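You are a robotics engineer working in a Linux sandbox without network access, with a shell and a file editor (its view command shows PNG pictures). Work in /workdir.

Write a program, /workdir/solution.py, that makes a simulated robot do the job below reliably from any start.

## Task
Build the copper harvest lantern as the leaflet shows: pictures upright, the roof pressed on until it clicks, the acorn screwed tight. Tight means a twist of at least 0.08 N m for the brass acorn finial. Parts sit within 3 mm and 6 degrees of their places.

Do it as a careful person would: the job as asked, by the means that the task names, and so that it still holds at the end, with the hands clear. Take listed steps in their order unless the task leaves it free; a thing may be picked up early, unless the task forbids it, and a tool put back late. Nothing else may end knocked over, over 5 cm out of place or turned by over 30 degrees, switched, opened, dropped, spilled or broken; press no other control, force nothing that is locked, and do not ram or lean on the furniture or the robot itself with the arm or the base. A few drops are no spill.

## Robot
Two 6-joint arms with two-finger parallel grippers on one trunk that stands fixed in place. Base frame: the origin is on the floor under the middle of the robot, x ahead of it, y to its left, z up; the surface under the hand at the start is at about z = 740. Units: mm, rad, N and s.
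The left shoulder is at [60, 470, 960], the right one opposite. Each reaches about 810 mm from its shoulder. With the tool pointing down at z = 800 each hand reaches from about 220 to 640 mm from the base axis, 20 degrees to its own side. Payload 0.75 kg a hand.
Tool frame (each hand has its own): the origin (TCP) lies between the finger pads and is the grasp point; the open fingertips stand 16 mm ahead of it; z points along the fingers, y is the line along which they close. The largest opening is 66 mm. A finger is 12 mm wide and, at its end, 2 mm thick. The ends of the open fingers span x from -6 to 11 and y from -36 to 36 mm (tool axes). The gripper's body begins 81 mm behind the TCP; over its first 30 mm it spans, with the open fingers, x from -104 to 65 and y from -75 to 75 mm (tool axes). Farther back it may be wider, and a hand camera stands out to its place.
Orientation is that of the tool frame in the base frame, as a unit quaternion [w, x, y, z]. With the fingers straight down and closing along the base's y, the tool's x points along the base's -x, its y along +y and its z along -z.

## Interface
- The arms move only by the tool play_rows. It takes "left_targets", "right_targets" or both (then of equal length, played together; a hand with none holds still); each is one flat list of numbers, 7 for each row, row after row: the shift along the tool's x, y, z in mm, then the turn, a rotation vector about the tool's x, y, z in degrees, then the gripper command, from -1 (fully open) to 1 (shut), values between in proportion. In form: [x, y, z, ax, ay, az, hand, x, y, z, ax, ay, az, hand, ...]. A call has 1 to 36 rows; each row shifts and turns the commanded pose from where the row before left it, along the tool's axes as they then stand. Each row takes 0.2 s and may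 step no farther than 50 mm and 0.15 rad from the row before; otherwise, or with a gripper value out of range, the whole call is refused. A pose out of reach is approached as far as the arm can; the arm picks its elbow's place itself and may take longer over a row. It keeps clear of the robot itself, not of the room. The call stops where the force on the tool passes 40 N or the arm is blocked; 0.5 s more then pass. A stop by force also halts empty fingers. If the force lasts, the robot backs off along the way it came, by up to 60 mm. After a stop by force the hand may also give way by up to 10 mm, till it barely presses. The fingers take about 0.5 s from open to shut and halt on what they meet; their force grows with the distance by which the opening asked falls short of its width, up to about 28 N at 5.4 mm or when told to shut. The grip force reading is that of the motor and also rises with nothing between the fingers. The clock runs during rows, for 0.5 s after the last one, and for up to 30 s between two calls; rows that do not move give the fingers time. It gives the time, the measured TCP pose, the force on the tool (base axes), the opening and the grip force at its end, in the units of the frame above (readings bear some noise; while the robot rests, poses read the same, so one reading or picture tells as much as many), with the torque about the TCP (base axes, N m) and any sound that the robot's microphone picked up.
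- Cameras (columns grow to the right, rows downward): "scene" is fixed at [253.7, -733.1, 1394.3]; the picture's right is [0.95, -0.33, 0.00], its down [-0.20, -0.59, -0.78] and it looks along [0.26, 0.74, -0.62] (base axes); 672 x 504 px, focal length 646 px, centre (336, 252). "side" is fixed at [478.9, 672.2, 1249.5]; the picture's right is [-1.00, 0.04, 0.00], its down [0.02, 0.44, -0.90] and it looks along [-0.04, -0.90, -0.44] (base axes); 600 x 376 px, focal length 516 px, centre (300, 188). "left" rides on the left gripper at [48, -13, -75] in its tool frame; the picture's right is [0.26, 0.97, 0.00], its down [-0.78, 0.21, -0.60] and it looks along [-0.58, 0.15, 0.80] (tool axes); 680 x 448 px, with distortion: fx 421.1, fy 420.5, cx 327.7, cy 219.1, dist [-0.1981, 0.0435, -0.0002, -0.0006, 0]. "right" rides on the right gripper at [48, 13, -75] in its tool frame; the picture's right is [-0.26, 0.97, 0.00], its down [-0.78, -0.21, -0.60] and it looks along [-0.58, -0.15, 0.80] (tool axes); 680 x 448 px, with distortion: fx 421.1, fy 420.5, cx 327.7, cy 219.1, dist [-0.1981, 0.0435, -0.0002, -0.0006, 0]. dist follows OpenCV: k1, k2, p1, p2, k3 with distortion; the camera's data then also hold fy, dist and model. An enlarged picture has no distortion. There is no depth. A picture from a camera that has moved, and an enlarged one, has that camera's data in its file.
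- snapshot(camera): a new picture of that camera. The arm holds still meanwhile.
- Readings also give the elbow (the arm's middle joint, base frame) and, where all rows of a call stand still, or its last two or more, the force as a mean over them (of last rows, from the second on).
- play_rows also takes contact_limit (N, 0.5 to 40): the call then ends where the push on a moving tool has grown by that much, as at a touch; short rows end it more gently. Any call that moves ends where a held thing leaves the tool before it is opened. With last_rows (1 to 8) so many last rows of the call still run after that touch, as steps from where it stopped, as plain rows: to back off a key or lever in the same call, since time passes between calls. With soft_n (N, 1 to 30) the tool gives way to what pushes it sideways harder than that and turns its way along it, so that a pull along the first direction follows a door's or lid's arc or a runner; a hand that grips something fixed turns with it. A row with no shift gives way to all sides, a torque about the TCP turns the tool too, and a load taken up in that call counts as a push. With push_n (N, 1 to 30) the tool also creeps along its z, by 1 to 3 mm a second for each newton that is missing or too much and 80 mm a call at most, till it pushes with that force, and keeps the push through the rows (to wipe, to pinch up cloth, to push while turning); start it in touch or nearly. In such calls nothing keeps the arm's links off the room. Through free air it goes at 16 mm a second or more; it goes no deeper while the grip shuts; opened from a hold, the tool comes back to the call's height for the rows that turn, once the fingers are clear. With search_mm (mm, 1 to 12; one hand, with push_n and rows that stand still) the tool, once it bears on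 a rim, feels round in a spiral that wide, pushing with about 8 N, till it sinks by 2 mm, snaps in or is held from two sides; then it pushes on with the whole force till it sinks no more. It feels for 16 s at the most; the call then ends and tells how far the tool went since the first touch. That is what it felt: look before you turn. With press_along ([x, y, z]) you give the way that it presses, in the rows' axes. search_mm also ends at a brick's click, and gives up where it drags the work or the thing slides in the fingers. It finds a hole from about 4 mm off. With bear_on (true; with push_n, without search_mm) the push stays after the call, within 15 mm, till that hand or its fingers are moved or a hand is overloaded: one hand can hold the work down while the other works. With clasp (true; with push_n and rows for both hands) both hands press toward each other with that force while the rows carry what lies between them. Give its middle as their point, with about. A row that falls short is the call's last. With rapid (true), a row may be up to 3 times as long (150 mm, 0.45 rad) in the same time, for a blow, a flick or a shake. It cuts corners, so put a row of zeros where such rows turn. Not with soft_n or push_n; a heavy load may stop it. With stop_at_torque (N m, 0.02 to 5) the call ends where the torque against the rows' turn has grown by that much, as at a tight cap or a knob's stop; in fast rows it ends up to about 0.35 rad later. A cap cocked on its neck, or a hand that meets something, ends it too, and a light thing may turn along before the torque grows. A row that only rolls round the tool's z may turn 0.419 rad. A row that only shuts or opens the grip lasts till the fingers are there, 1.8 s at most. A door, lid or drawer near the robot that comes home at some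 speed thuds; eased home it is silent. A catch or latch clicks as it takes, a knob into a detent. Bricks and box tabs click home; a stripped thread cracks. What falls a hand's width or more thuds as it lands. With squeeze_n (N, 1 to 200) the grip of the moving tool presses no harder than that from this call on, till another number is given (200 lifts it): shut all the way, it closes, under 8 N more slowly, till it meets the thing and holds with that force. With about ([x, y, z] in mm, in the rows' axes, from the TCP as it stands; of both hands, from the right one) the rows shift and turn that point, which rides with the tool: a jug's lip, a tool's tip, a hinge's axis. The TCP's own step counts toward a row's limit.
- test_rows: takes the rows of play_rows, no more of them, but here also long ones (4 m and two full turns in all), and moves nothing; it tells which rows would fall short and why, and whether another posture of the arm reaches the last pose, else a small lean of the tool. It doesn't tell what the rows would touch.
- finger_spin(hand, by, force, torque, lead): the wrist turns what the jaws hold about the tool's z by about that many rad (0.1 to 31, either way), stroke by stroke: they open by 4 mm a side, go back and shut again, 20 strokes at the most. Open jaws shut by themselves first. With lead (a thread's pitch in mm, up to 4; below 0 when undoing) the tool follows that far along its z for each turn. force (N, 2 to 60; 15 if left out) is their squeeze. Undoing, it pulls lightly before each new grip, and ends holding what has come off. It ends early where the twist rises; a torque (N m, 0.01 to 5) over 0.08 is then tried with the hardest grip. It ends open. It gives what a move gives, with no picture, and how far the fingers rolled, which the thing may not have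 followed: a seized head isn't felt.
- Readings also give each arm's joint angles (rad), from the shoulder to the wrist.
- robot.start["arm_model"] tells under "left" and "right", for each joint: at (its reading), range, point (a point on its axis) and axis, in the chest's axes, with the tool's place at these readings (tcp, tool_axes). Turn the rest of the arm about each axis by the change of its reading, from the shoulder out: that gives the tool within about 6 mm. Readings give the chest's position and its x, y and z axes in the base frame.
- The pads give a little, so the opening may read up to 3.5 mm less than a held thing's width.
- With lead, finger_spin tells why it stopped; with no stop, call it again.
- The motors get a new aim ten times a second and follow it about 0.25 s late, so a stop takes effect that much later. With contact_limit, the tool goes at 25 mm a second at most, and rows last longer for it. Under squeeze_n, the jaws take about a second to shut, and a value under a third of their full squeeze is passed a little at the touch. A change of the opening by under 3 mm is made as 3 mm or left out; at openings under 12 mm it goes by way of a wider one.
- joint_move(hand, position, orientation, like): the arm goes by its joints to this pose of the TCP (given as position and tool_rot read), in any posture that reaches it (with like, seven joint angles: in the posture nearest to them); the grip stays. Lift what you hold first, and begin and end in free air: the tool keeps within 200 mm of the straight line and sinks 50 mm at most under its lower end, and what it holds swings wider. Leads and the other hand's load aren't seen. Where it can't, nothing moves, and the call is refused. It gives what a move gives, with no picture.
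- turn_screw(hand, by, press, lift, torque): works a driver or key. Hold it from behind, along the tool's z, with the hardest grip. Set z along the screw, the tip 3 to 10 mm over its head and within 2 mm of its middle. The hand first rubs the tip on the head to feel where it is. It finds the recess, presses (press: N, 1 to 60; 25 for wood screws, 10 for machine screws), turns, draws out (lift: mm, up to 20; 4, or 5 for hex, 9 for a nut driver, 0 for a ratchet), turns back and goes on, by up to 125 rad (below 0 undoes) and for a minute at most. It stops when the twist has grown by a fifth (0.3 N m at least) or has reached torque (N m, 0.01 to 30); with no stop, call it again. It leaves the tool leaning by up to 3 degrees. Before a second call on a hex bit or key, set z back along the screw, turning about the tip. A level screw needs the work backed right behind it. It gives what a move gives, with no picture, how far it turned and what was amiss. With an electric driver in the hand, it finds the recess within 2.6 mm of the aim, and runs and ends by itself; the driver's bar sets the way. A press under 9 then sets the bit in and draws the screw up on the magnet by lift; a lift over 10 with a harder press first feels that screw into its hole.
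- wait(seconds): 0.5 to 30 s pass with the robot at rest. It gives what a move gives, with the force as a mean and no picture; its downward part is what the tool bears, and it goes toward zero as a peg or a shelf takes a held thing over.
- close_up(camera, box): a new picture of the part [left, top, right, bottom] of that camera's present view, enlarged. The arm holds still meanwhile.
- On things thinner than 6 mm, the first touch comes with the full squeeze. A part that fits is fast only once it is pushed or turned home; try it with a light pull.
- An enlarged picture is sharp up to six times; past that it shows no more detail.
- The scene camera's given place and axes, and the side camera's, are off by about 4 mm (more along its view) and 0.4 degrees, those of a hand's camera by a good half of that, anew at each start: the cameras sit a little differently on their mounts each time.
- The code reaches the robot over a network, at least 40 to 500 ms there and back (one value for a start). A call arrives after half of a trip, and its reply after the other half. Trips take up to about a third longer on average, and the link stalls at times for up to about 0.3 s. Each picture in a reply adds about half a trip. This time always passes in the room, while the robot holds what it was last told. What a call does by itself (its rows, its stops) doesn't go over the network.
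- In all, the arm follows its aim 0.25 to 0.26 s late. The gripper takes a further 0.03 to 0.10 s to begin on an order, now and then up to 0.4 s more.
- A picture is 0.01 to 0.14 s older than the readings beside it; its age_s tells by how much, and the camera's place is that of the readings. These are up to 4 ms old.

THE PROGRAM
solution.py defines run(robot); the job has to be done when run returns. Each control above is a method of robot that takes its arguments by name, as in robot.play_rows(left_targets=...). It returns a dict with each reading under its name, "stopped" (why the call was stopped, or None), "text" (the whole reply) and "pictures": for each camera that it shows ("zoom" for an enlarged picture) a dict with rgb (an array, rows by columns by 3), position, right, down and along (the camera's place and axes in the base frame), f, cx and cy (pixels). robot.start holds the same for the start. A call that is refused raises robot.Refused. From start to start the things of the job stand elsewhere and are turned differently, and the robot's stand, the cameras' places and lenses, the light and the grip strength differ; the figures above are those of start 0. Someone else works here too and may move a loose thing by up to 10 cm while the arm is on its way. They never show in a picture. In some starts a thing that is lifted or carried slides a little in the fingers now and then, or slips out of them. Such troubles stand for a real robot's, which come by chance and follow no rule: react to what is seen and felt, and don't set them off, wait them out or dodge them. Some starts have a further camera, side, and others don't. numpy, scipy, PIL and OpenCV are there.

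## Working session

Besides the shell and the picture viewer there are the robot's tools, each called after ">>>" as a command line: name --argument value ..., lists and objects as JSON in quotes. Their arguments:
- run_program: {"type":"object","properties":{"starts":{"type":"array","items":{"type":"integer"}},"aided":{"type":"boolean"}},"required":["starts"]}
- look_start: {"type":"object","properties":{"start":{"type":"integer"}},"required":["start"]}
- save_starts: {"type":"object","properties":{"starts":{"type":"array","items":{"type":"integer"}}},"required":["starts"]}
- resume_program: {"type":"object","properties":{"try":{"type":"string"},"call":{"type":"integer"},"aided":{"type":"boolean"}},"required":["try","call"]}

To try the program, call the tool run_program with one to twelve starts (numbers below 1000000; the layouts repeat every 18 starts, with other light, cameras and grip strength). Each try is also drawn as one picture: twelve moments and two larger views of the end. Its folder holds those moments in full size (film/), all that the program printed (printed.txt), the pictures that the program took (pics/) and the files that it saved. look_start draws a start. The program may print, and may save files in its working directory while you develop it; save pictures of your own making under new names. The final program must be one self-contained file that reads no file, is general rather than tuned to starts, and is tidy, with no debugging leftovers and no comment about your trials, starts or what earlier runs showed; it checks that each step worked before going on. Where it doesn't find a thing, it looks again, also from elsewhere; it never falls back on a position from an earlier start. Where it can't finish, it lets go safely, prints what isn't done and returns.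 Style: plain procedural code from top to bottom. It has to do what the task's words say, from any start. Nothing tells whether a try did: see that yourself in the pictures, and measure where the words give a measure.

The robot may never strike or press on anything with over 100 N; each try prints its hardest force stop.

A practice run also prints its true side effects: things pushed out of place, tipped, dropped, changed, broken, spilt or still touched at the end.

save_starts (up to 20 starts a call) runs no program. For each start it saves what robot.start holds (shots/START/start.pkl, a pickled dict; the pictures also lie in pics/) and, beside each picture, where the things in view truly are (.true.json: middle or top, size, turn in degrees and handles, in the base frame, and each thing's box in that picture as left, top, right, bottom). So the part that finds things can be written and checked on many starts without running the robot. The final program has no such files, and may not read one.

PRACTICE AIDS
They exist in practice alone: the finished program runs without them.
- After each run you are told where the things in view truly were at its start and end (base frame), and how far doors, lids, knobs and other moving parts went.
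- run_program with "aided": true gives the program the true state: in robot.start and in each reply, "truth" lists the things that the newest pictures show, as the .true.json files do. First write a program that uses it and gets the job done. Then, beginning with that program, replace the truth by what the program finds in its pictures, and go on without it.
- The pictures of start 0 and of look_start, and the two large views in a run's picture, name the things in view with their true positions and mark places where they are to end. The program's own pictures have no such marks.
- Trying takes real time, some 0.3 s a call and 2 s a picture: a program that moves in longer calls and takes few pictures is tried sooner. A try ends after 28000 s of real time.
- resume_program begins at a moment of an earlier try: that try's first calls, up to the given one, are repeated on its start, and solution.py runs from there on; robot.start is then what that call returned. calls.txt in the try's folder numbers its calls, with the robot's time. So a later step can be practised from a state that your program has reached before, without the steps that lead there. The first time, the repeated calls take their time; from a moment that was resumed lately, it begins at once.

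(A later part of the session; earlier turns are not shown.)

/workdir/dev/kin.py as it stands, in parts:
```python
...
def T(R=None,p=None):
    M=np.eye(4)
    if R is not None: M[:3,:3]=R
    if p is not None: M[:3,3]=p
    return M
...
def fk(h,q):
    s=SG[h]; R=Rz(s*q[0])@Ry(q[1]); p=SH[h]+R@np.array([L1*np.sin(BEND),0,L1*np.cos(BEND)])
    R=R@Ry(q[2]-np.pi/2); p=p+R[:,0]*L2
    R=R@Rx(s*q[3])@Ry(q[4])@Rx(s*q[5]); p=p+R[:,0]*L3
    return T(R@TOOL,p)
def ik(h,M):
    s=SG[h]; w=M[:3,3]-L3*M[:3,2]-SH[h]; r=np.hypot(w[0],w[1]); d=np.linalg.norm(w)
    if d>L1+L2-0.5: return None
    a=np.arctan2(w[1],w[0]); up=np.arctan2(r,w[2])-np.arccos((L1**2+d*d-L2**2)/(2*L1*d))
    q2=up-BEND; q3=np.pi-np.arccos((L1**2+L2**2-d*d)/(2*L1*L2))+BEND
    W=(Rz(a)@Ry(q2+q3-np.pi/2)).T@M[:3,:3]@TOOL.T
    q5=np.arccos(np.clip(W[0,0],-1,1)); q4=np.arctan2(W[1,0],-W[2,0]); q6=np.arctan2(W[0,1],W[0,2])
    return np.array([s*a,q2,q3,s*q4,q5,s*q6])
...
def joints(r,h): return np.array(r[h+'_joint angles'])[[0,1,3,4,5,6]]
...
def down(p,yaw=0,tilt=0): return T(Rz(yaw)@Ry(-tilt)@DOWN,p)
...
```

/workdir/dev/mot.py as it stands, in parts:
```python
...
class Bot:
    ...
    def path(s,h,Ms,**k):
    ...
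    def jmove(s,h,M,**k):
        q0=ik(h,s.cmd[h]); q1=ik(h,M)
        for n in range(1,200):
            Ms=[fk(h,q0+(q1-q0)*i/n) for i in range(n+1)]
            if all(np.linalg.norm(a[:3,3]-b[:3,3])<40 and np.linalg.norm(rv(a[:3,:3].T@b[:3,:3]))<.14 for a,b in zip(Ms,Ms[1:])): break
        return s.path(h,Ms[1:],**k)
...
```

View /tmp/m.png

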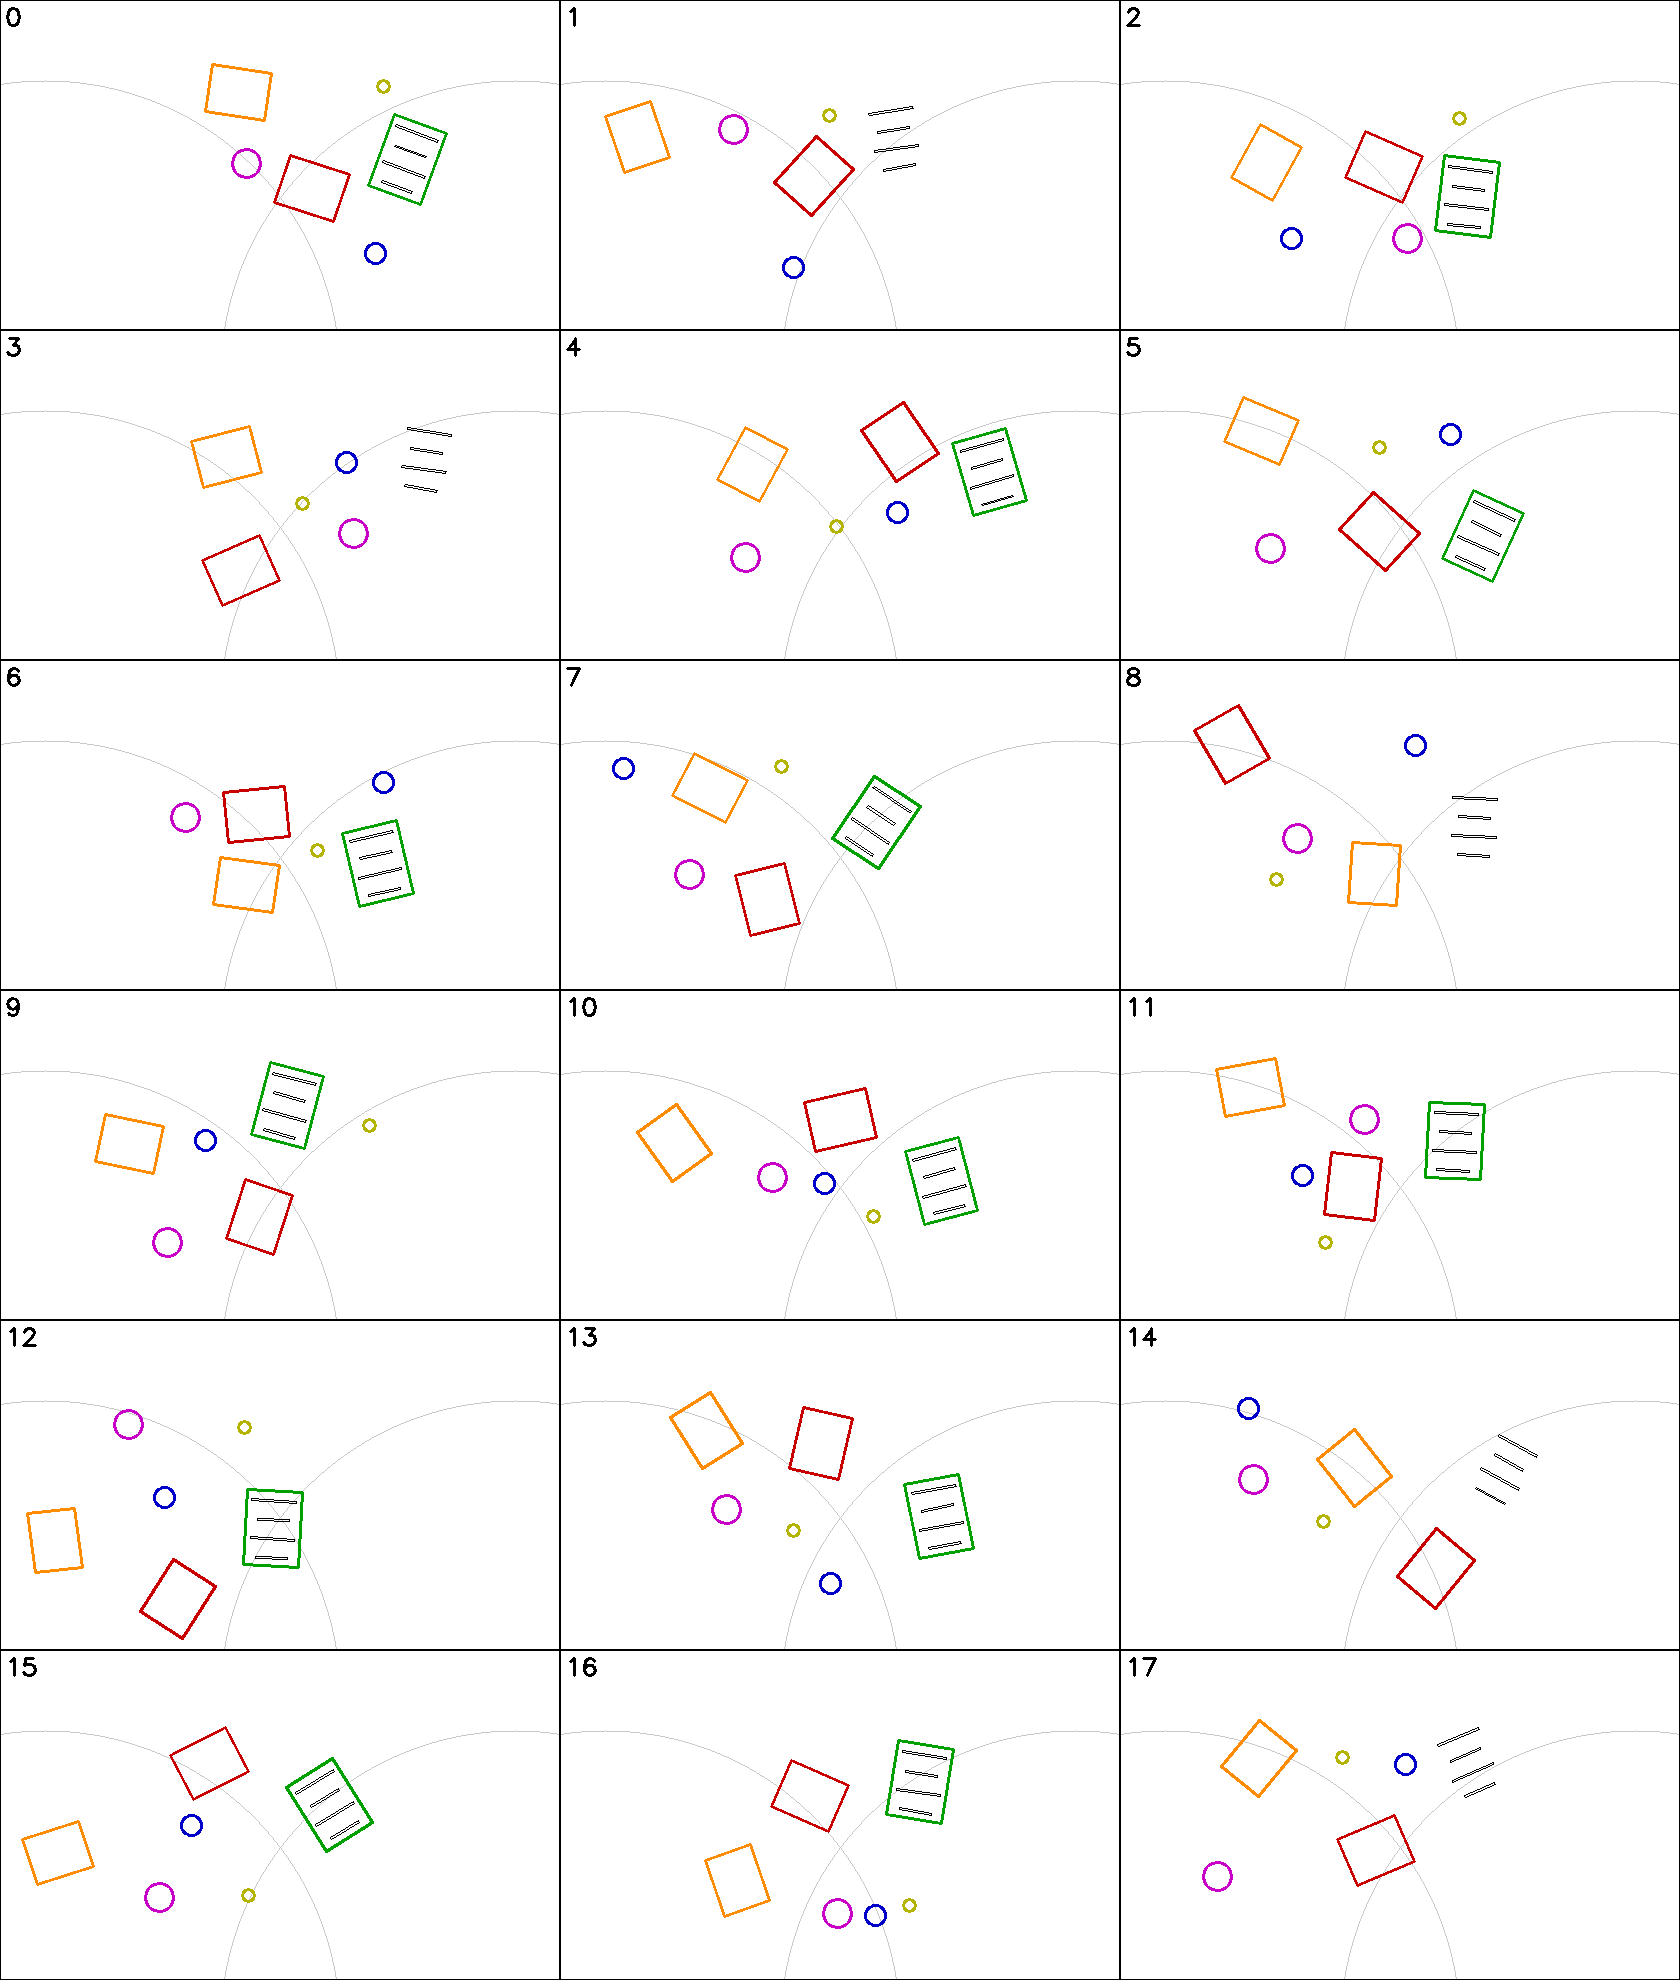

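```bash
cd /workdir/dev; df -h /workdir | tail -1; python3 - <<'E'
import pickle
d=pickle.load(open('../runs/007_start2/data.pkl','rb'))
print(d['log'][3][2])
for p in d['pics'][4:7]: print({k:v for k,v in p.items() if k not in('rgb','reading','truth')})
E
ls ../runs/007_start2 ../runs/007_start2/pics | head -30; head -c 600 ../runs/007_start2/calls.txt; cat t6.py t7.py
```

```text
/dev/vda        252G  1.8G   80G   3% /
{'stopped': None, 'time_s': 9.9, 'left_position': [302.5, 653.2, 1091.8], 'left_tool_rot': [-0.008, -0.261, 0.965, -0.016], 'left_contact_force': [5.1, 3.3, 2.3], 'left_mean force': [5.71, 3.7, 2.62], 'left_torque': [0.13, 0.0, 0.13], 'left_gripper_width': 65.9, 'left_grip_force': 0.1, 'left_joint angles': [-0.661, -0.162, 0.0, 1.648, 0.023, 1.684, -0.134], 'left_elbow': [68.1, 476.0, 1266.1], 'right_position': [416.6, -197.6, 999.4], 'right_tool_rot': [-0.003, -0.003, 1.0, -0.003], 'right_contact_force': [-9.7, -4.2, -2.7], 'right_mean force': [-8.11, -5.14, -2.71], 'right_torque': [0.02, -0.09, -0.09], 'right_gripper_width': 49.9, 'right_grip_force': 0.1, 'right_joint angles': [0.653, 0.323, 0.0, 1.335, 0.0, 1.492, 0.648], 'right_elbow': [180.0, -377.8, 1225.8], "right joints allow a turn about the tool's z of": [2.269, -3.665], 'chest position': [-0.1, -0.2, 960.1], 'chest axes': [[1.0, 0.0, 0.0], [0.0, 1.0, 0.0], [0.0, 0.0, 1.0]]}
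{'position': array([ 369.3, -183.9, 1076.2]), 'right': array([ 0.2532,  0.9674, -0.0057]), 'down': array([ 0.78  , -0.2006,  0.5928]), 'along': array([ 0.5724, -0.1546, -0.8053]), 'f': 421.1, 'cx': 327.7, 'cy': 219.1, 'fy': 420.5, 'dist': array([-0.1981,  0.0435, -0.0002, -0.0006,  0.    ]), 'model': 'radial', 'age_s': 0.091, 'cam': 'right', 'tag': 'own'}
{'position': array([ 332.9,  120.3, 1081.5]), 'right': array([0.9661, 0.2585, 0.0025]), 'down': array([ 0.0086, -0.0421,  0.9991]), 'along': array([ 0.2583, -0.9651, -0.0429]), 'f': 450.6, 'cx': 336.5, 'cy': 223.1, 'age_s': 0.095, 'cam': 'left', 'tag': 'grip'}
{'position': array([ 278.2, -975.3, 1494.4]), 'right': array([ 0.9943, -0.1069,  0.    ]), 'down': array([-0.0556, -0.517 , -0.8542]), 'along': array([ 0.0913,  0.8493, -0.5199]), 'f': 1744.8, 'cx': 225.1, 'cy': 327.6, 'age_s': 0.11, 'cam': 'scene', 'tag': 'grip'}
../runs/007_start2:
calls.txt
data.pkl
film
film.png
pics
printed.txt
solution.py

../runs/007_start2/pics:
000_left.json
000_left.png
000_right.json
000_right.png
000_scene.json
000_scene.png
000_side.json
000_side.png
005_right.json
005_right.png
007_right.json
007_right.png
010_right.json
010_right.png
012_right.json
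012_right.png
014_right.json
014_right.png
022_zoom.json
022_zoom.png
1 4.9 s play_rows
2 6.6 s play_rows
3 7.9 s play_rows
4 8.3 s snapshot
5 9.9 s play_rows
6 10.3 s snapshot
7 12.2 s play_rows
8 12.6 s snapshot
9 14.2 s play_rows
10 14.6 s snapshot
11 16.3 s play_rows
12 16.6 s snapshot
13 18.5 s play_rows
14 23.4 s play_rows
15 24.7 s play_rows
16 26.0 s play_rows
17 27.3 s play_rows
18 27.7 s close_up
19 28.2 s close_up
20 31.7 s play_rows
21 33.0 s play_rows
22 34.3 s play_rows
23 34.6 s close_up
24 35.2 s close_up
25 36.5 s play_rows
26 38.2 s play_rows
27 39.4 s play_rows
28 39.8 s close_up
29 40.4 s close_up
30 46.1 s play_rows
31 47.8 s play_rows
32 49from kin import *
np.set_printoptions(precision=2,suppress=True,linewidth=220)
exec(open('t4.py').read().split('for st in')[0])
for st in (2,5):
    L=pickle.load(open(f'../runs/006_start{st}/data.pkl','rb'))['log']
    for h in SH:
        l=[(ik(h,c),ik(h,pose(r,h)),joints(r,h),c,pose(r,h)) for hh,c,r in L if hh==h]
        E=[];S=[];G=[]
        for a,b in zip(l,l[1:]):
            E.append(b[0]-b[1]); S.append(np.sign(b[0]-a[0])*(np.abs(b[0]-a[0])>.02)); G.append(grav(h,b[1]))
        E,S,G=map(np.array,(E,S,G))
        if st==2 and h=='right':
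            for e,s,g,b in zip(E,S,G,l[1:]): print(e*1000,s,g[1:3],(b[3]-b[4])[:3,3])
        for j in range(6):
            m=S[:,j]!=0; A=np.c_[np.ones(len(E)),S[:,j],G[:,j],S[:,j]*np.abs(G[:,j])][m]; x=np.linalg.lstsq(A[:,:2 if j in(0,3,4,5) else 4],E[m,j]*1000,rcond=None)[0]
            print(st,h,j,x,np.std(E[m,j]*1000-A[:,:len(x)]@x).round(2))
from ba import *
d=pickle.load(open('../runs/007_start2/data.pkl','rb'))['pics']
rad=np.radians
CAL={'left':([-1.37,.57,-2.2],[.06,-.18,.02],[-1.31,.36,.19,4.23,-.3,-2.81],[.27,2.34,.58],[-.22,-.3,.05]),'right':([-3.96,1.59,1.27],[.15,.02,.02],[-.31,-.32,.07,1.32,-4.49,1.97],[-12.37,-2.25,1.74],[-.31,.51,-.01])}
def true(h,r):
    m,mr,o,t,w=CAL[h]; return T(ex(rad(w)),SH[h]+t)@T(None,-SH[h])@fk(h,ik(h,pose(r,h))+rad(o))
ims=[]
for i,ax in((5,0),(7,1),(9,1)):
    p=d[i]; v=make_view(p); r=p['reading']; m,mr=CAL['left'][:2]
    v.pose=true('left',r)@T(ex(rad(mr)),m)@inv(pose(r,'left'))@v.read
    G=true('right',r); s=2.5
    a,z=np.meshgrid(np.arange(-130,130,1/s),np.arange(-210,30,1/s))
    P=np.zeros(a.shape+(3,)); P[...,ax]=a; P[...,2]=z
    if ax==0: P[...,1]=34
    print(carry(inv(G),v.pose[:3,3]))
    im=sample(v.rgb,pixels(v,carry(G,P))); im=(255*(im/255)**.6).astype(np.uint8).copy()
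    for k in range(-120,130,20): cv2.line(im,(int((k+130)*s),0),(int((k+130)*s),2000),(0,255,0) if k else(255,0,0),1); cv2.putText(im,str(k),(int((k+130)*s)+2,12),0,.4,(255,255,0))
    for k in range(-200,30,20): cv2.line(im,(0,int((k+210)*s)),(2000,int((k+210)*s)),(0,255,0) if k else(255,0,0),1); cv2.putText(im,str(k),(2,int((k+210)*s)-2),0,.4,(255,255,0))
    ims.append(im)
ims+=[d[i]['rgb'] for i in(0,2,4)]
montage(ims,3,650)
```

```bash
cd /workdir/dev; export OMP_NUM_THREADS=1; python3 t6.py; python3 - <<'E'
import pickle
s=pickle.load(open('../shots/0/start.pkl','rb')); print(s.keys()); print(s['arm_model']['right'])
E
```

```text
2 left 0 [3.48 0.6 ] 4.0
2 left 1 [ 33.46  26.48  42.94 -12.46] 6.39
2 left 2 [ -8.52  16.43 -33.39 -29.97] 13.35
2 left 3 [-9.9  2.7] 5.62
2 left 4 [-6.17  1.39] 7.84
2 left 5 [3.29 7.85] 4.46
[ 8.7   7.27  3.72 -5.89 -1.95  0.61] [ 1.  1.  1.  1. -1. -1.] [-0.64 -0.41] [-2.14  1.78 -4.14]
[ -1.53   5.77 -11.17  -5.32   4.66   7.34] [ 1.  1. -1. -1.  1.  1.] [-0.91 -0.41] [2.4  0.48 0.63]
[-7.4  -9.76  2.63  4.11  9.99  5.32] [-1. -1.  1.  1. -1. -1.] [-0.12 -0.46] [-1.53 -1.69  0.71]
[  3.35  -7.91  12.39   3.1  -13.96   4.21] [ 1.  1. -1. -1.  1.  1.] [-0.99 -0.46] [-1.68  1.68  0.79]
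[  2.46  -9.71  16.74   1.72 -13.45 -12.05] [ 1.  1. -1. -1.  1. -1.] [-1.03 -0.44] [-1.43  0.82  0.22]
[ -7.1  -20.59  14.14  -1.3   -4.5  -12.21] [-1. -1.  1. -0. -1. -1.] [-0.83 -0.43] [ 0.12 -4.18  4.77]
[ 1.36  2.03 -4.44  7.11 -1.16 -8.05] [ 1.  1. -1.  1.  1. -1.] [-0.84 -0.42] [-0.34  2.41  0.27]
[ -3.08 -23.73  17.09  -3.62  -9.12   4.95] [-1. -1.  1. -1. -1.  1.] [-0.83 -0.43] [-0.58 -3.18  5.17]
[-5.25  2.06 16.7  -3.46 -1.45  5.94] [-1.  1.  1. -1.  1.  1.] [-0.82 -0.41] [-1.91 -5.15 -4.7 ]
[  4.12 -24.55   7.14   1.4  -13.36  -2.73] [ 1. -1. -1.  1. -1. -1.] [-0.83 -0.42] [-0.48  2.22  7.87]
[  2.24 -20.3   18.26  -2.65 -16.28   6.12] [ 1. -1.  1. -1. -1.  1.] [-0.6  -0.44] [-2.1  -1.6   2.97]
[ -7.9    1.04 -13.07  -2.15  -1.18  -6.28] [-1.  1. -1.  1.  1. -1.] [-0.58 -0.42] [ 5.49 -1.41  3.37]
[ 1.07 -0.95  2.42  7.96 -5.21 -0.15] [ 1.  1. -1.  1.  1.  1.] [-0.83 -0.44] [-1.    1.71  0.16]
[ -4.88   0.58   9.5  -10.22 -11.1   -7.51] [-1.  1. -0. -1. -1. -1.] [-0.87 -0.43] [ 1.71 -3.8  -2.77]
[  4.87   0.97   1.99  -8.11 -10.33  -1.83] [ 1.  1. -1. -1.  1. -1.] [-0.91 -0.45] [ 1.11  2.02 -0.36]
[ -8.2  -15.53   8.1    3.53  -0.62   3.45] [-1. -1.  1.  1.  0.  1.] [-0.73 -0.45] [-0.65 -3.7   3.74]
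[ -4.15 -16.13  -7.38   4.25  -1.91   7.88] [-1. -1. -1.  1.  1.  1.] [-0.7  -0.45] [ 0.5  -0.56  8.2 ]
[  3.38   3.33   5.15  -2.32   1.52 -10.04] [ 1.  1.  1. -1. -1. -1.] [-0.72 -0.45] [-1.35  0.   -2.66]
[  6.85 -14.55   6.71  -1.74   6.78   6.4 ] [ 1. -1.  1. -1.  1.  1.] [-0.7  -0.45] [-4.34 -0.85  3.8 ]
[-4.96  0.7  -4.48  6.47 -7.27 -6.46] [-1.  1. -1.  1. -1. -1.] [-0.72 -0.45] [2.25 1.   0.74]
[-7.6   0.9  -1.17  4.06 -7.77  6.39] [-0.  1. -1.  1. -1.  1.] [-0.9  -0.45] [ 3.84 -1.39  0.46]
[ 2.61 -4.39  2.02 -1.89 -6.21 -7.57] [ 1.  1. -1. -1.  1. -1.] [-1.03 -0.44] [-0.45  1.37  1.65]
[ -4.21 -34.88  25.14   3.84 -14.7  -17.14] [-1. -1.  1.  1. -1. -1.] [-1.05 -0.46] [-0.38 -2.26 11.82]
[  5.74 -22.46  16.15  -4.08  -2.52  10.4 ] [ 1. -1.  1. -1.  1.  1.] [-0.78 -0.44] [-4.17 -1.95  4.5 ]
[  6.26  -2.75  15.8   -7.29 -13.52  -5.29] [ 1.  1.  1. -1. -1. -1.] [-0.84 -0.43] [-1.5   0.54 -2.86]
[ -8.71  -7.83  13.21   5.9  -10.72   7.49] [-1.  1. -1.  1.  1.  1.] [-1.04 -0.42] [ 1.76 -2.58 -0.24]
[ -2.89 -30.32   4.06   1.74 -11.18  -8.7 ] [-1. -1. -1.  1. -1. -1.] [-1.04 -0.43] [ 1.32 -0.3  12.67]
[  0.42  -8.86  27.14  -3.04 -12.64   2.14] [ 1.  1.  1. -1.  1.  1.] [-1.04 -0.42] [-1.44 -2.08 -2.74]
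[  1.52  -5.16   9.     1.   -12.86  -5.35] [ 1.  1. -1.  1. -1. -1.] [-1.06 -0.42] [-0.06  1.17 -0.57]
[ -0.44 -37.4   30.47   1.39  -8.75  10.4 ] [-1. -1.  1. -1.  1.  1.] [-1.05 -0.42] [-2.64 -2.68 10.06]
[ -8.41 -14.58  20.51   4.2  -13.83  -9.79] [-1. -1.  1.  1. -1. -1.] [-0.36 -0.44] [-1.7  -3.32 -1.83]
[  9.26 -10.35   4.89  -6.51   9.91  18.55] [ 1. -1.  1.  0. -1.  1.] [-0.04 -0.48] [-3.24 -1.04 -0.79]
[-4.89  3.63 -7.92 -6.04  2.25 -6.33] [-1.  1. -1. -1.  1. -1.] [-0.86 -0.44] [ 3.07 -2.05  0.75]
[ 13.49 -13.92  11.37   0.98  -2.42  15.18] [ 1. -1.  1.  1. -1.  1.] [-0.54 -0.43] [-5.25  1.83  1.34]
[  0.97  -7.29   9.05   6.88 -12.89   5.69] [ 1.  1. -1.  1.  1.  1.] [-1.03 -0.46] [-0.95  1.74  1.64]
[-16.07 -13.3   15.35   1.19  -9.57 -19.22] [-1. -1.  1.  1. -1. -1.] [-0.48 -0.41] [-0.99 -5.35 -0.13]
[ -9.86   5.24 -12.61  -7.49  -3.57  12.71] [-1.  1. -1.  1. -1.  1.] [-0.5  -0.41] [ 5.42 -4.23  1.38]
[  0.97 -12.05   9.91  -9.68  -1.51 -10.22] [ 1. -1.  1. -1.  1. -1.] [-0.48 -0.4 ] [-2.99 -1.55  0.27]
[  0.53   5.97  -8.4   -7.31  -0.96 -12.39] [ 1.  1. -1. -1.  1. -1.] [-0.49 -0.4 ] [ 2.61 -0.71 -0.07]
[-14.58  -8.48   7.5    0.86  -3.29  -1.24] [-1. -1.  1.  1. -1.  1.] [-0.48 -0.4 ] [ 0.01 -4.55  0.57]
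[  9.73 -11.71 -22.4  -19.97   4.04  24.03] [-1. -1. -1. -1.  1.  1.] [-0.47 -0.46] [ 0.5 -1.7 10.1]
2 right 0 [-1.11  4.85] 4.42
2 right 1 [ 8.4  10.92 24.48  0.85] 3.69
2 right 2 [   0.32   52.93  -14.24 -105.23] 8.78
2 right 3 [-1.13  3.63] 4.53
2 right 4 [-5.55  1.19] 6.84
2 right 5 [0.06 7.83] 5.67
5 left 0 [1.72 1.63] 4.77
5 left 1 [21.24  8.01 27.79  6.28] 4.51
5 left 2 [ -99.51  130.11 -208.8  -271.87] 9.24
5 left 3 [-4.79  4.02] 5.98
5 left 4 [1.59 3.9 ] 5.64
5 left 5 [1.39 5.88] 5.96
5 right 0 [0.52 4.17] 5.2
5 right 1 [12.72  8.91 20.98  4.2 ] 3.59
5 right 2 [ 82.29 -35.42 193.34  97.09] 6.94
5 right 3 [-1.98  3.7 ] 5.58
5 right 4 [0.97 2.3 ] 5.34
5 right 5 [-3.39  7.6 ] 5.67
dict_keys(['stopped', 'text', 'time_s', 'left_position', 'left_tool_rot', 'left_contact_force', 'left_torque', 'left_gripper_width', 'left_grip_force', 'left_joint angles', 'left_elbow', 'right_position', 'right_tool_rot', 'right_contact_force', 'right_torque', 'right_gripper_width', 'right_grip_force', 'right_joint angles', 'right_elbow', 'chest position', 'chest axes', 'pictures', 'arm_model'])
{'at': [0.69132, 0.06021, 0.0, 1.47725, -0.00052, 1.62473, 0.68801], 'range': [[-3.05433, 3.05433], [-1.81514, 1.22173], [0.0, 0.0], [0.03491, 3.10669], [-3.05433, 3.05433], [-1.8326, 2.19911], [-3.05433, 3.05433]], 'point': [[60.0, -470.0, -48.1], [60.0, -470.0, 0.0], [60.0, -470.0, 0.0], [119.7, -420.6, 295.9], [273.7, -293.1, 302.5], [350.7, -229.4, 305.9], [349.1, -230.8, 201.2]], 'axis': [[0.0, 0.0, 1.0], [-0.6376, 0.7704, 0.0], [0.0, 0.0, 0.0], [-0.6376, 0.7704, 0.0], [0.77, 0.6372, 0.0334], [-0.6376, 0.7704, -0.0005], [-0.0155, -0.0135, -0.9998]], 'slides': [False, False, False, False, False, False, False], 'tcp': [347.7, -232.1, 106.2], 'tool_axes': [[-0.9999, -0.0025, 0.0148], [-0.0026,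 0.9999, -0.0135], [-0.0147, -0.0135, -0.9998]]}
```

```bash
cd /workdir; cat > solution.py <<'E'
import sys; sys.path.insert(0,'/workdir/dev')
from mot import *
def run(robot):
    b=Bot(robot); rad=np.radians; h='right'
    b.jmove('left',down([300,650,1100],rad(30)))
    M=down([320,-60,960],rad(20)); b.jmove(h,M)
    qq=Rot.from_matrix(M[:3,:3]).as_quat()
    def sync():
        r=robot.joint_move(hand=h,position=[float(x) for x in M[:3,3]],orientation=[float(qq[3])]+[float(x) for x in qq[:3]]); b.cmd[h]=M.copy(); print(r['text'][:150].replace('\n',' | '),r['time_s'],((ik(h,M)-joints(r,h))*1000).round(1))
    sync(); sync()
    q0=ik(h,M); out=[]
    def to(d,n=1):
        c=ik(h,b.cmd[h]); r=b.path(h,[fk(h,c+(q0+d/1000-c)*(i+1)/n) for i in range(n)]); out.append((d+np.zeros(6),joints(r,h),r[h+'_position'],q0))
    for d in list(range(0,30,2))+list(range(30,-30,-2)): to(d)
    d=-30
    for s in (4,4,4,6,6,10,10,20,20,30,-30,-20,-20,-10,-10,-6,-6,-4,-4,-4): d+=s; to(d)
    for d,n in((60,3),(0,3),(-60,3),(0,3),(60,3),(0,8),(-60,3),(0,8)): to(d,n)
    for sg in(1,-1,1,-1):
        to(sg*60,3); b.path(h,[fk(h,q0+a*(-1)**i*sg/1000) for i,a in enumerate([40,30,24,20,16,13,10,8,6,4,2])]); to(0)
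    sync()
    pickle.dump(out,open('servo.pkl','wb'))
E
```

```text
(no output)
```

>>> run_program --starts '[2,3]'

```text
start 2: the program crashed; ended at 97 s after 79 calls; force stops 0; side effects: none; picture: runs/008_start2/film.png
truly, at the start (base frame, mm): copper lantern frame middle [476.0, 32.0, 804.0], turned 67.0 degrees; slim flameless candle middle [333.0, 217.0, 787.0], turned -83.0 degrees; red berry ring middle [333.0, -15.0, 746.0], turned -74.0 degrees; wide pumpkin pane middle [471.0, -141.0, 803.0], turned -97.0 degrees; wide pumpkin pane middle [396.0, -133.0, 803.0], turned -97.0 degrees; narrow leaf pane middle [433.0, -137.0, 803.0], turned -97.0 degrees; narrow leaf pane middle [358.0, -128.0, 803.0], turned -97.0 degrees; copper lantern roof middle [485.0, 267.0, 772.0], turned 151.0 degrees; brass acorn finial middle [574.0, -119.0, 752.0], turned 55.0 degrees; pane holder middle [417.0, -135.0, 752.0], turned -97.0 degrees
truly, at the end (base frame, mm): copper lantern frame middle [476.0, 32.0, 804.0], turned 67.0 degrees; slim flameless candle middle [333.0, 217.0, 787.0], turned -83.0 degrees; red berry ring middle [333.0, -15.0, 746.0], turned -74.0 degrees; wide pumpkin pane middle [471.0, -141.0, 803.0], turned -97.0 degrees; wide pumpkin pane middle [396.0, -133.0, 803.0], turned -97.0 degrees; narrow leaf pane middle [433.0, -137.0, 803.0], turned -97.0 degrees; narrow leaf pane middle [358.0, -128.0, 803.0], turned -97.0 degrees; copper lantern roof middle [485.0, 267.0, 772.0], turned 151.0 degrees; brass acorn finial middle [574.0, -119.0, 752.0], turned 55.0 degrees; pane holder middle [417.0, -135.0, 752.0], turned -97.0 degrees
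time_s: 8.3 | left_position: [303.5, 653.3, 1092.0] | left_tool_rot: [-0.008, -0.258, 0.966, -0.015] | left_contact_force: [6.3, 3.4, 3.1] | left_torque: [0.1 8.3 [  1.6  -7.6 -15.7   0.   -2.1  -6.4]
time_s: 9.4 | left_position: [303.4, 653.2, 1092.0] | left_tool_rot: [-0.008, -0.258, 0.966, -0.015] | left_contact_force: [5.8, 3.0, 2.1] | left_torque: [0.1 9.4 [  1.6  -7.6 -15.7   0.   -2.1  -6.4]
Traceback (most recent call last):
  File "solution.py", line 19, in run
    to(sg*60,3); b.path(h,[fk(h,q0+a*(-1)**i*sg/1000) for i,a in enumerate([40,30,24,20,16,13,10,8,6,4,2])]); to(0)
                 ~~~~~~^^^^^^^^^^^^^^^^^^^^^^^^^^^^^^^^^^^^^^^^^^^^^^^^^^^^^^^^^^^^^^^^^^^^^^^^^^^^^^^^^^^^^
  File "/workdir/dev/mot.py", line 17, in path
    r=s.r.play_rows(**{h+'_targets':[float(v) for row in rows[i:i+36] for v in row]},**k); s.last=r
Refused: row 2 steps farther than a row can; nothing moved

start 3: the program crashed; ended at 83 s after 79 calls; force stops 0; side effects: none; picture: runs/008_start3/film.png
truly, at the start (base frame, mm): copper lantern frame middle [329.0, 78.0, 804.0], turned 114.0 degrees; slim flameless candle middle [545.0, -132.0, 787.0], turned 30.0 degrees; red berry ring middle [403.0, -146.0, 746.0], turned -143.0 degrees; wide pumpkin pane middle [606.0, -299.0, 803.0], turned -99.0 degrees; wide pumpkin pane middle [531.0, -288.0, 803.0], turned -99.0 degrees; narrow leaf pane middle [568.0, -293.0, 803.0], turned -99.0 degrees; narrow leaf pane middle [493.0, -282.0, 803.0], turned -99.0 degrees; copper lantern roof middle [556.0, 107.0, 772.0], turned -75.0 degrees; brass acorn finial middle [464.0, -45.0, 752.0], turned -86.0 degrees
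truly, at the end (base frame, mm): copper lantern frame middle [329.0, 78.0, 804.0], turned 114.0 degrees; slim flameless candle middle [545.0, -132.0, 787.0], turned 30.0 degrees; red berry ring middle [403.0, -146.0, 746.0], turned -143.0 degrees; wide pumpkin pane middle [606.0, -299.0, 803.0], turned -99.0 degrees; wide pumpkin pane middle [531.0, -288.0, 803.0], turned -99.0 degrees; narrow leaf pane middle [568.0, -293.0, 803.0], turned -99.0 degrees; narrow leaf pane middle [493.0, -282.0, 803.0], turned -99.0 degrees; copper lantern roof middle [556.0, 107.0, 772.0], turned -75.0 degrees; brass acorn finial middle [464.0, -45.0, 752.0], turned -86.0 degrees; pane holder middle [551.0, -291.0, 752.0], turned -99.0 degrees
time_s: 11.4 | left_position: [301.2, 652.2, 1090.7] | left_tool_rot: [-0.005, -0.258, 0.966, -0.017] | left_contact_force: [4.9, 3.4, 1.7] | left_torque: [0. 11.4 [  0.6 -14.6  -9.7   2.   -5.1   0.6]
time_s: 12.3 | left_position: [301.1, 652.2, 1090.7] | left_tool_rot: [-0.005, -0.258, 0.966, -0.017] | left_contact_force: [4.7, 2.9, 1.6] | left_torque: [0. 12.3 [  0.6 -14.6  -9.7   2.   -7.1   0.6]
Traceback (most recent call last):
  File "solution.py", line 19, in run
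    to(sg*60,3); b.path(h,[fk(h,q0+a*(-1)**i*sg/1000) for i,a in enumerate([40,30,24,20,16,13,10,8,6,4,2])]); to(0)
                 ~~~~~~^^^^^^^^^^^^^^^^^^^^^^^^^^^^^^^^^^^^^^^^^^^^^^^^^^^^^^^^^^^^^^^^^^^^^^^^^^^^^^^^^^^^^
  File "/workdir/dev/mot.py", line 17, in path
    r=s.r.play_rows(**{h+'_targets':[float(v) for row in rows[i:i+36] for v in row]},**k); s.last=r
Refused: row 2 steps farther than a row can; nothing moved
```

```bash
cd /workdir; sed -i 's/\[40,30,24,20,16,13,10,8,6,4,2\]/[30,22,20,18,16,13,10,8,6,4,2]/' solution.py
```

```text
(no output)
```

>>> run_program --starts '[2,3]'

```text
start 2: the program crashed; ended at 97 s after 79 calls; force stops 0; side effects: none; picture: runs/009_start2/film.png
truly, at the start (base frame, mm): copper lantern frame middle [476.0, 32.0, 804.0], turned 67.0 degrees; slim flameless candle middle [333.0, 217.0, 787.0], turned -83.0 degrees; red berry ring middle [333.0, -15.0, 746.0], turned -74.0 degrees; wide pumpkin pane middle [471.0, -141.0, 803.0], turned -97.0 degrees; wide pumpkin pane middle [396.0, -133.0, 803.0], turned -97.0 degrees; narrow leaf pane middle [433.0, -137.0, 803.0], turned -97.0 degrees; narrow leaf pane middle [358.0, -128.0, 803.0], turned -97.0 degrees; copper lantern roof middle [485.0, 267.0, 772.0], turned 151.0 degrees; brass acorn finial middle [574.0, -119.0, 752.0], turned 55.0 degrees; pane holder middle [417.0, -135.0, 752.0], turned -97.0 degrees
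truly, at the end (base frame, mm): copper lantern frame middle [476.0, 32.0, 804.0], turned 67.0 degrees; slim flameless candle middle [333.0, 217.0, 787.0], turned -83.0 degrees; red berry ring middle [333.0, -15.0, 746.0], turned -74.0 degrees; wide pumpkin pane middle [471.0, -141.0, 803.0], turned -97.0 degrees; wide pumpkin pane middle [396.0, -133.0, 803.0], turned -97.0 degrees; narrow leaf pane middle [433.0, -137.0, 803.0], turned -97.0 degrees; narrow leaf pane middle [358.0, -128.0, 803.0], turned -97.0 degrees; copper lantern roof middle [485.0, 267.0, 772.0], turned 151.0 degrees; brass acorn finial middle [574.0, -119.0, 752.0], turned 55.0 degrees; pane holder middle [417.0, -135.0, 752.0], turned -97.0 degrees
time_s: 8.3 | left_position: [302.8, 653.3, 1091.9] | left_tool_rot: [-0.008, -0.261, 0.965, -0.016] | left_contact_force: [4.8, 3.9, 2.3] | left_torque: [0.1 8.3 [  1.6  -5.6 -16.7   0.    1.9  -3.4]
time_s: 9.4 | left_position: [302.7, 653.2, 1091.8] | left_tool_rot: [-0.008, -0.261, 0.965, -0.016] | left_contact_force: [4.9, 2.5, 2.8] | left_torque: [0.0 9.4 [  1.6  -5.6 -16.7   0.    1.9  -3.4]
Traceback (most recent call last):
  File "solution.py", line 19, in run
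    to(sg*60,3); b.path(h,[fk(h,q0+a*(-1)**i*sg/1000) for i,a in enumerate([30,22,20,18,16,13,10,8,6,4,2])]); to(0)
                 ~~~~~~^^^^^^^^^^^^^^^^^^^^^^^^^^^^^^^^^^^^^^^^^^^^^^^^^^^^^^^^^^^^^^^^^^^^^^^^^^^^^^^^^^^^^
  File "/workdir/dev/mot.py", line 17, in path
    r=s.r.play_rows(**{h+'_targets':[float(v) for row in rows[i:i+36] for v in row]},**k); s.last=r
Refused: row 2 steps farther than a row can; nothing moved

start 3: the program crashed; ended at 84 s after 79 calls; force stops 0; side effects: none; picture: runs/009_start3/film.png
truly, at the start (base frame, mm): copper lantern frame middle [329.0, 78.0, 804.0], turned 114.0 degrees; slim flameless candle middle [545.0, -132.0, 787.0], turned 30.0 degrees; red berry ring middle [403.0, -146.0, 746.0], turned -143.0 degrees; wide pumpkin pane middle [606.0, -299.0, 803.0], turned -99.0 degrees; wide pumpkin pane middle [531.0, -288.0, 803.0], turned -99.0 degrees; narrow leaf pane middle [568.0, -293.0, 803.0], turned -99.0 degrees; narrow leaf pane middle [493.0, -282.0, 803.0], turned -99.0 degrees; copper lantern roof middle [556.0, 107.0, 772.0], turned -75.0 degrees; brass acorn finial middle [464.0, -45.0, 752.0], turned -86.0 degrees
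truly, at the end (base frame, mm): copper lantern frame middle [329.0, 78.0, 804.0], turned 114.0 degrees; slim flameless candle middle [545.0, -132.0, 787.0], turned 30.0 degrees; red berry ring middle [403.0, -146.0, 746.0], turned -143.0 degrees; wide pumpkin pane middle [606.0, -299.0, 803.0], turned -99.0 degrees; wide pumpkin pane middle [531.0, -288.0, 803.0], turned -99.0 degrees; narrow leaf pane middle [568.0, -293.0, 803.0], turned -99.0 degrees; narrow leaf pane middle [493.0, -282.0, 803.0], turned -99.0 degrees; copper lantern roof middle [556.0, 107.0, 772.0], turned -75.0 degrees; brass acorn finial middle [464.0, -45.0, 752.0], turned -86.0 degrees; pane holder middle [551.0, -291.0, 752.0], turned -99.0 degrees
time_s: 11.4 | left_position: [301.2, 652.2, 1090.7] | left_tool_rot: [-0.005, -0.258, 0.966, -0.017] | left_contact_force: [4.9, 3.4, 1.7] | left_torque: [0. 11.4 [  0.6 -14.6  -9.7   2.   -5.1   0.6]
time_s: 12.3 | left_position: [301.1, 652.2, 1090.7] | left_tool_rot: [-0.005, -0.258, 0.966, -0.017] | left_contact_force: [4.7, 2.9, 1.6] | left_torque: [0. 12.3 [  0.6 -14.6  -9.7   2.   -7.1   0.6]
Traceback (most recent call last):
  File "solution.py", line 19, in run
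    to(sg*60,3); b.path(h,[fk(h,q0+a*(-1)**i*sg/1000) for i,a in enumerate([30,22,20,18,16,13,10,8,6,4,2])]); to(0)
                 ~~~~~~^^^^^^^^^^^^^^^^^^^^^^^^^^^^^^^^^^^^^^^^^^^^^^^^^^^^^^^^^^^^^^^^^^^^^^^^^^^^^^^^^^^^^
  File "/workdir/dev/mot.py", line 17, in path
    r=s.r.play_rows(**{h+'_targets':[float(v) for row in rows[i:i+36] for v in row]},**k); s.last=r
Refused: row 2 steps farther than a row can; nothing moved
```

```bash
cd /workdir/dev; python3 - <<'E'
from kin import *
import cv2
np.set_printoptions(precision=1,suppress=True,linewidth=220)
def refine(h,q,p):
    J=np.array([(fk(h,q+1e-5*e)[:3,3]-fk(h,q)[:3,3])/1e-5 for e in np.eye(6)]).T
    return q+np.linalg.solve(J.T@J/.1**2+np.eye(6)/.0003**2,J.T@(p-fk(h,q)[:3,3])/.1**2)
for st in(2,3):
    o=pickle.load(open(f'../runs/009_start{st}/servo.pkl','rb'))
    for i,(d,q,p,q0) in enumerate(o):
        m=(refine('right',q,np.array(p))-q0)*1000
        if st==2 or i>=45: print(i,d[0],m,d-m)
E
```

```text
Traceback (most recent call last):
  File "<stdin>", line 8, in <module>
FileNotFoundError: [Errno 2] No such file or directory: '../runs/009_start2/servo.pkl'
```

```bash
cd /workdir; python3 - <<'E'
s=open('solution.py').read()
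s=s.replace("to(sg*60,3); b.path(h,[fk(h,q0+a*(-1)**i*sg/1000) for i,a in enumerate([30,22,20,18,16,13,10,8,6,4,2])]); to(0)","to(sg*60,3); to(sg*20,3); b.path(h,[fk(h,q0+a*sg/1000) for a in [0,-18,0,16,0,-14,0,12,-10,8,-6,4,-2]]); to(0); pickle.dump(out,open('servo.pkl','wb'))")
open('solution.py','w').write(s)
E
```

```text
(no output)
```

>>> run_program --starts '[2,3]'

```text
start 2: the program ran to its end; ended at 126 s after 94 calls; force stops 0; side effects: none; picture: runs/010_start2/film.png
truly, at the start (base frame, mm): copper lantern frame middle [476.0, 32.0, 804.0], turned 67.0 degrees; slim flameless candle middle [333.0, 217.0, 787.0], turned -83.0 degrees; red berry ring middle [333.0, -15.0, 746.0], turned -74.0 degrees; wide pumpkin pane middle [471.0, -141.0, 803.0], turned -97.0 degrees; wide pumpkin pane middle [396.0, -133.0, 803.0], turned -97.0 degrees; narrow leaf pane middle [433.0, -137.0, 803.0], turned -97.0 degrees; narrow leaf pane middle [358.0, -128.0, 803.0], turned -97.0 degrees; copper lantern roof middle [485.0, 267.0, 772.0], turned 151.0 degrees; brass acorn finial middle [574.0, -119.0, 752.0], turned 55.0 degrees; pane holder middle [417.0, -135.0, 752.0], turned -97.0 degrees
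truly, at the end (base frame, mm): copper lantern frame middle [476.0, 32.0, 804.0], turned 67.0 degrees; slim flameless candle middle [333.0, 217.0, 787.0], turned -83.0 degrees; red berry ring middle [333.0, -15.0, 746.0], turned -74.0 degrees; wide pumpkin pane middle [471.0, -141.0, 803.0], turned -97.0 degrees; wide pumpkin pane middle [396.0, -133.0, 803.0], turned -97.0 degrees; narrow leaf pane middle [433.0, -137.0, 803.0], turned -97.0 degrees; narrow leaf pane middle [358.0, -128.0, 803.0], turned -97.0 degrees; copper lantern roof middle [485.0, 267.0, 772.0], turned 151.0 degrees; brass acorn finial middle [574.0, -119.0, 752.0], turned 55.0 degrees; pane holder middle [417.0, -135.0, 752.0], turned -97.0 degrees
time_s: 8.3 | left_position: [302.8, 653.3, 1091.9] | left_tool_rot: [-0.008, -0.261, 0.965, -0.016] | left_contact_force: [4.8, 3.9, 2.3] | left_torque: [0.1 8.3 [  1.6  -5.6 -16.7   0.    1.9  -3.4]
time_s: 9.4 | left_position: [302.7, 653.2, 1091.8] | left_tool_rot: [-0.008, -0.261, 0.965, -0.016] | left_contact_force: [4.9, 2.5, 2.8] | left_torque: [0.0 9.4 [  1.6  -5.6 -16.7   0.    1.9  -3.4]
time_s: 126.2 | left_position: [300.6, 651.8, 1093.0] | left_tool_rot: [-0.006, -0.259, 0.966, -0.016] | left_contact_force: [0.2, 0.0, -0.4] | left_torque: [ 126.2 [  0.6 -21.6  -8.7   0.   -5.1   0.6]

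start 3: the program ran to its end; ended at 109 s after 94 calls; force stops 0; side effects: none; picture: runs/010_start3/film.png
truly, at the start (base frame, mm): copper lantern frame middle [329.0, 78.0, 804.0], turned 114.0 degrees; slim flameless candle middle [545.0, -132.0, 787.0], turned 30.0 degrees; red berry ring middle [403.0, -146.0, 746.0], turned -143.0 degrees; wide pumpkin pane middle [606.0, -299.0, 803.0], turned -99.0 degrees; wide pumpkin pane middle [531.0, -288.0, 803.0], turned -99.0 degrees; narrow leaf pane middle [568.0, -293.0, 803.0], turned -99.0 degrees; narrow leaf pane middle [493.0, -282.0, 803.0], turned -99.0 degrees; copper lantern roof middle [556.0, 107.0, 772.0], turned -75.0 degrees; brass acorn finial middle [464.0, -45.0, 752.0], turned -86.0 degrees
truly, at the end (base frame, mm): copper lantern frame middle [329.0, 78.0, 804.0], turned 114.0 degrees; slim flameless candle middle [545.0, -132.0, 787.0], turned 30.0 degrees; red berry ring middle [403.0, -146.0, 746.0], turned -143.0 degrees; wide pumpkin pane middle [606.0, -299.0, 803.0], turned -99.0 degrees; wide pumpkin pane middle [531.0, -288.0, 803.0], turned -99.0 degrees; narrow leaf pane middle [568.0, -293.0, 803.0], turned -99.0 degrees; narrow leaf pane middle [493.0, -282.0, 803.0], turned -99.0 degrees; copper lantern roof middle [556.0, 107.0, 772.0], turned -75.0 degrees; brass acorn finial middle [464.0, -45.0, 752.0], turned -86.0 degrees; pane holder middle [551.0, -291.0, 752.0], turned -99.0 degrees
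time_s: 11.4 | left_position: [301.2, 652.2, 1090.7] | left_tool_rot: [-0.005, -0.258, 0.966, -0.017] | left_contact_force: [4.9, 3.4, 1.7] | left_torque: [0. 11.4 [  0.6 -17.6 -11.7   2.    1.9  -3.4]
time_s: 12.3 | left_position: [301.1, 652.2, 1090.7] | left_tool_rot: [-0.005, -0.258, 0.966, -0.017] | left_contact_force: [4.7, 2.9, 1.7] | left_torque: [0. 12.3 [  0.6 -17.6 -11.7   2.    1.9  -3.4]
time_s: 109.0 | left_position: [298.7, 651.8, 1091.9] | left_tool_rot: [-0.003, -0.258, 0.966, -0.016] | left_contact_force: [0.4, 0.6, 0.0] | left_torque: [- 109.0 [ -1.4 -15.6  -9.7  -2.    1.9   2.6]
```

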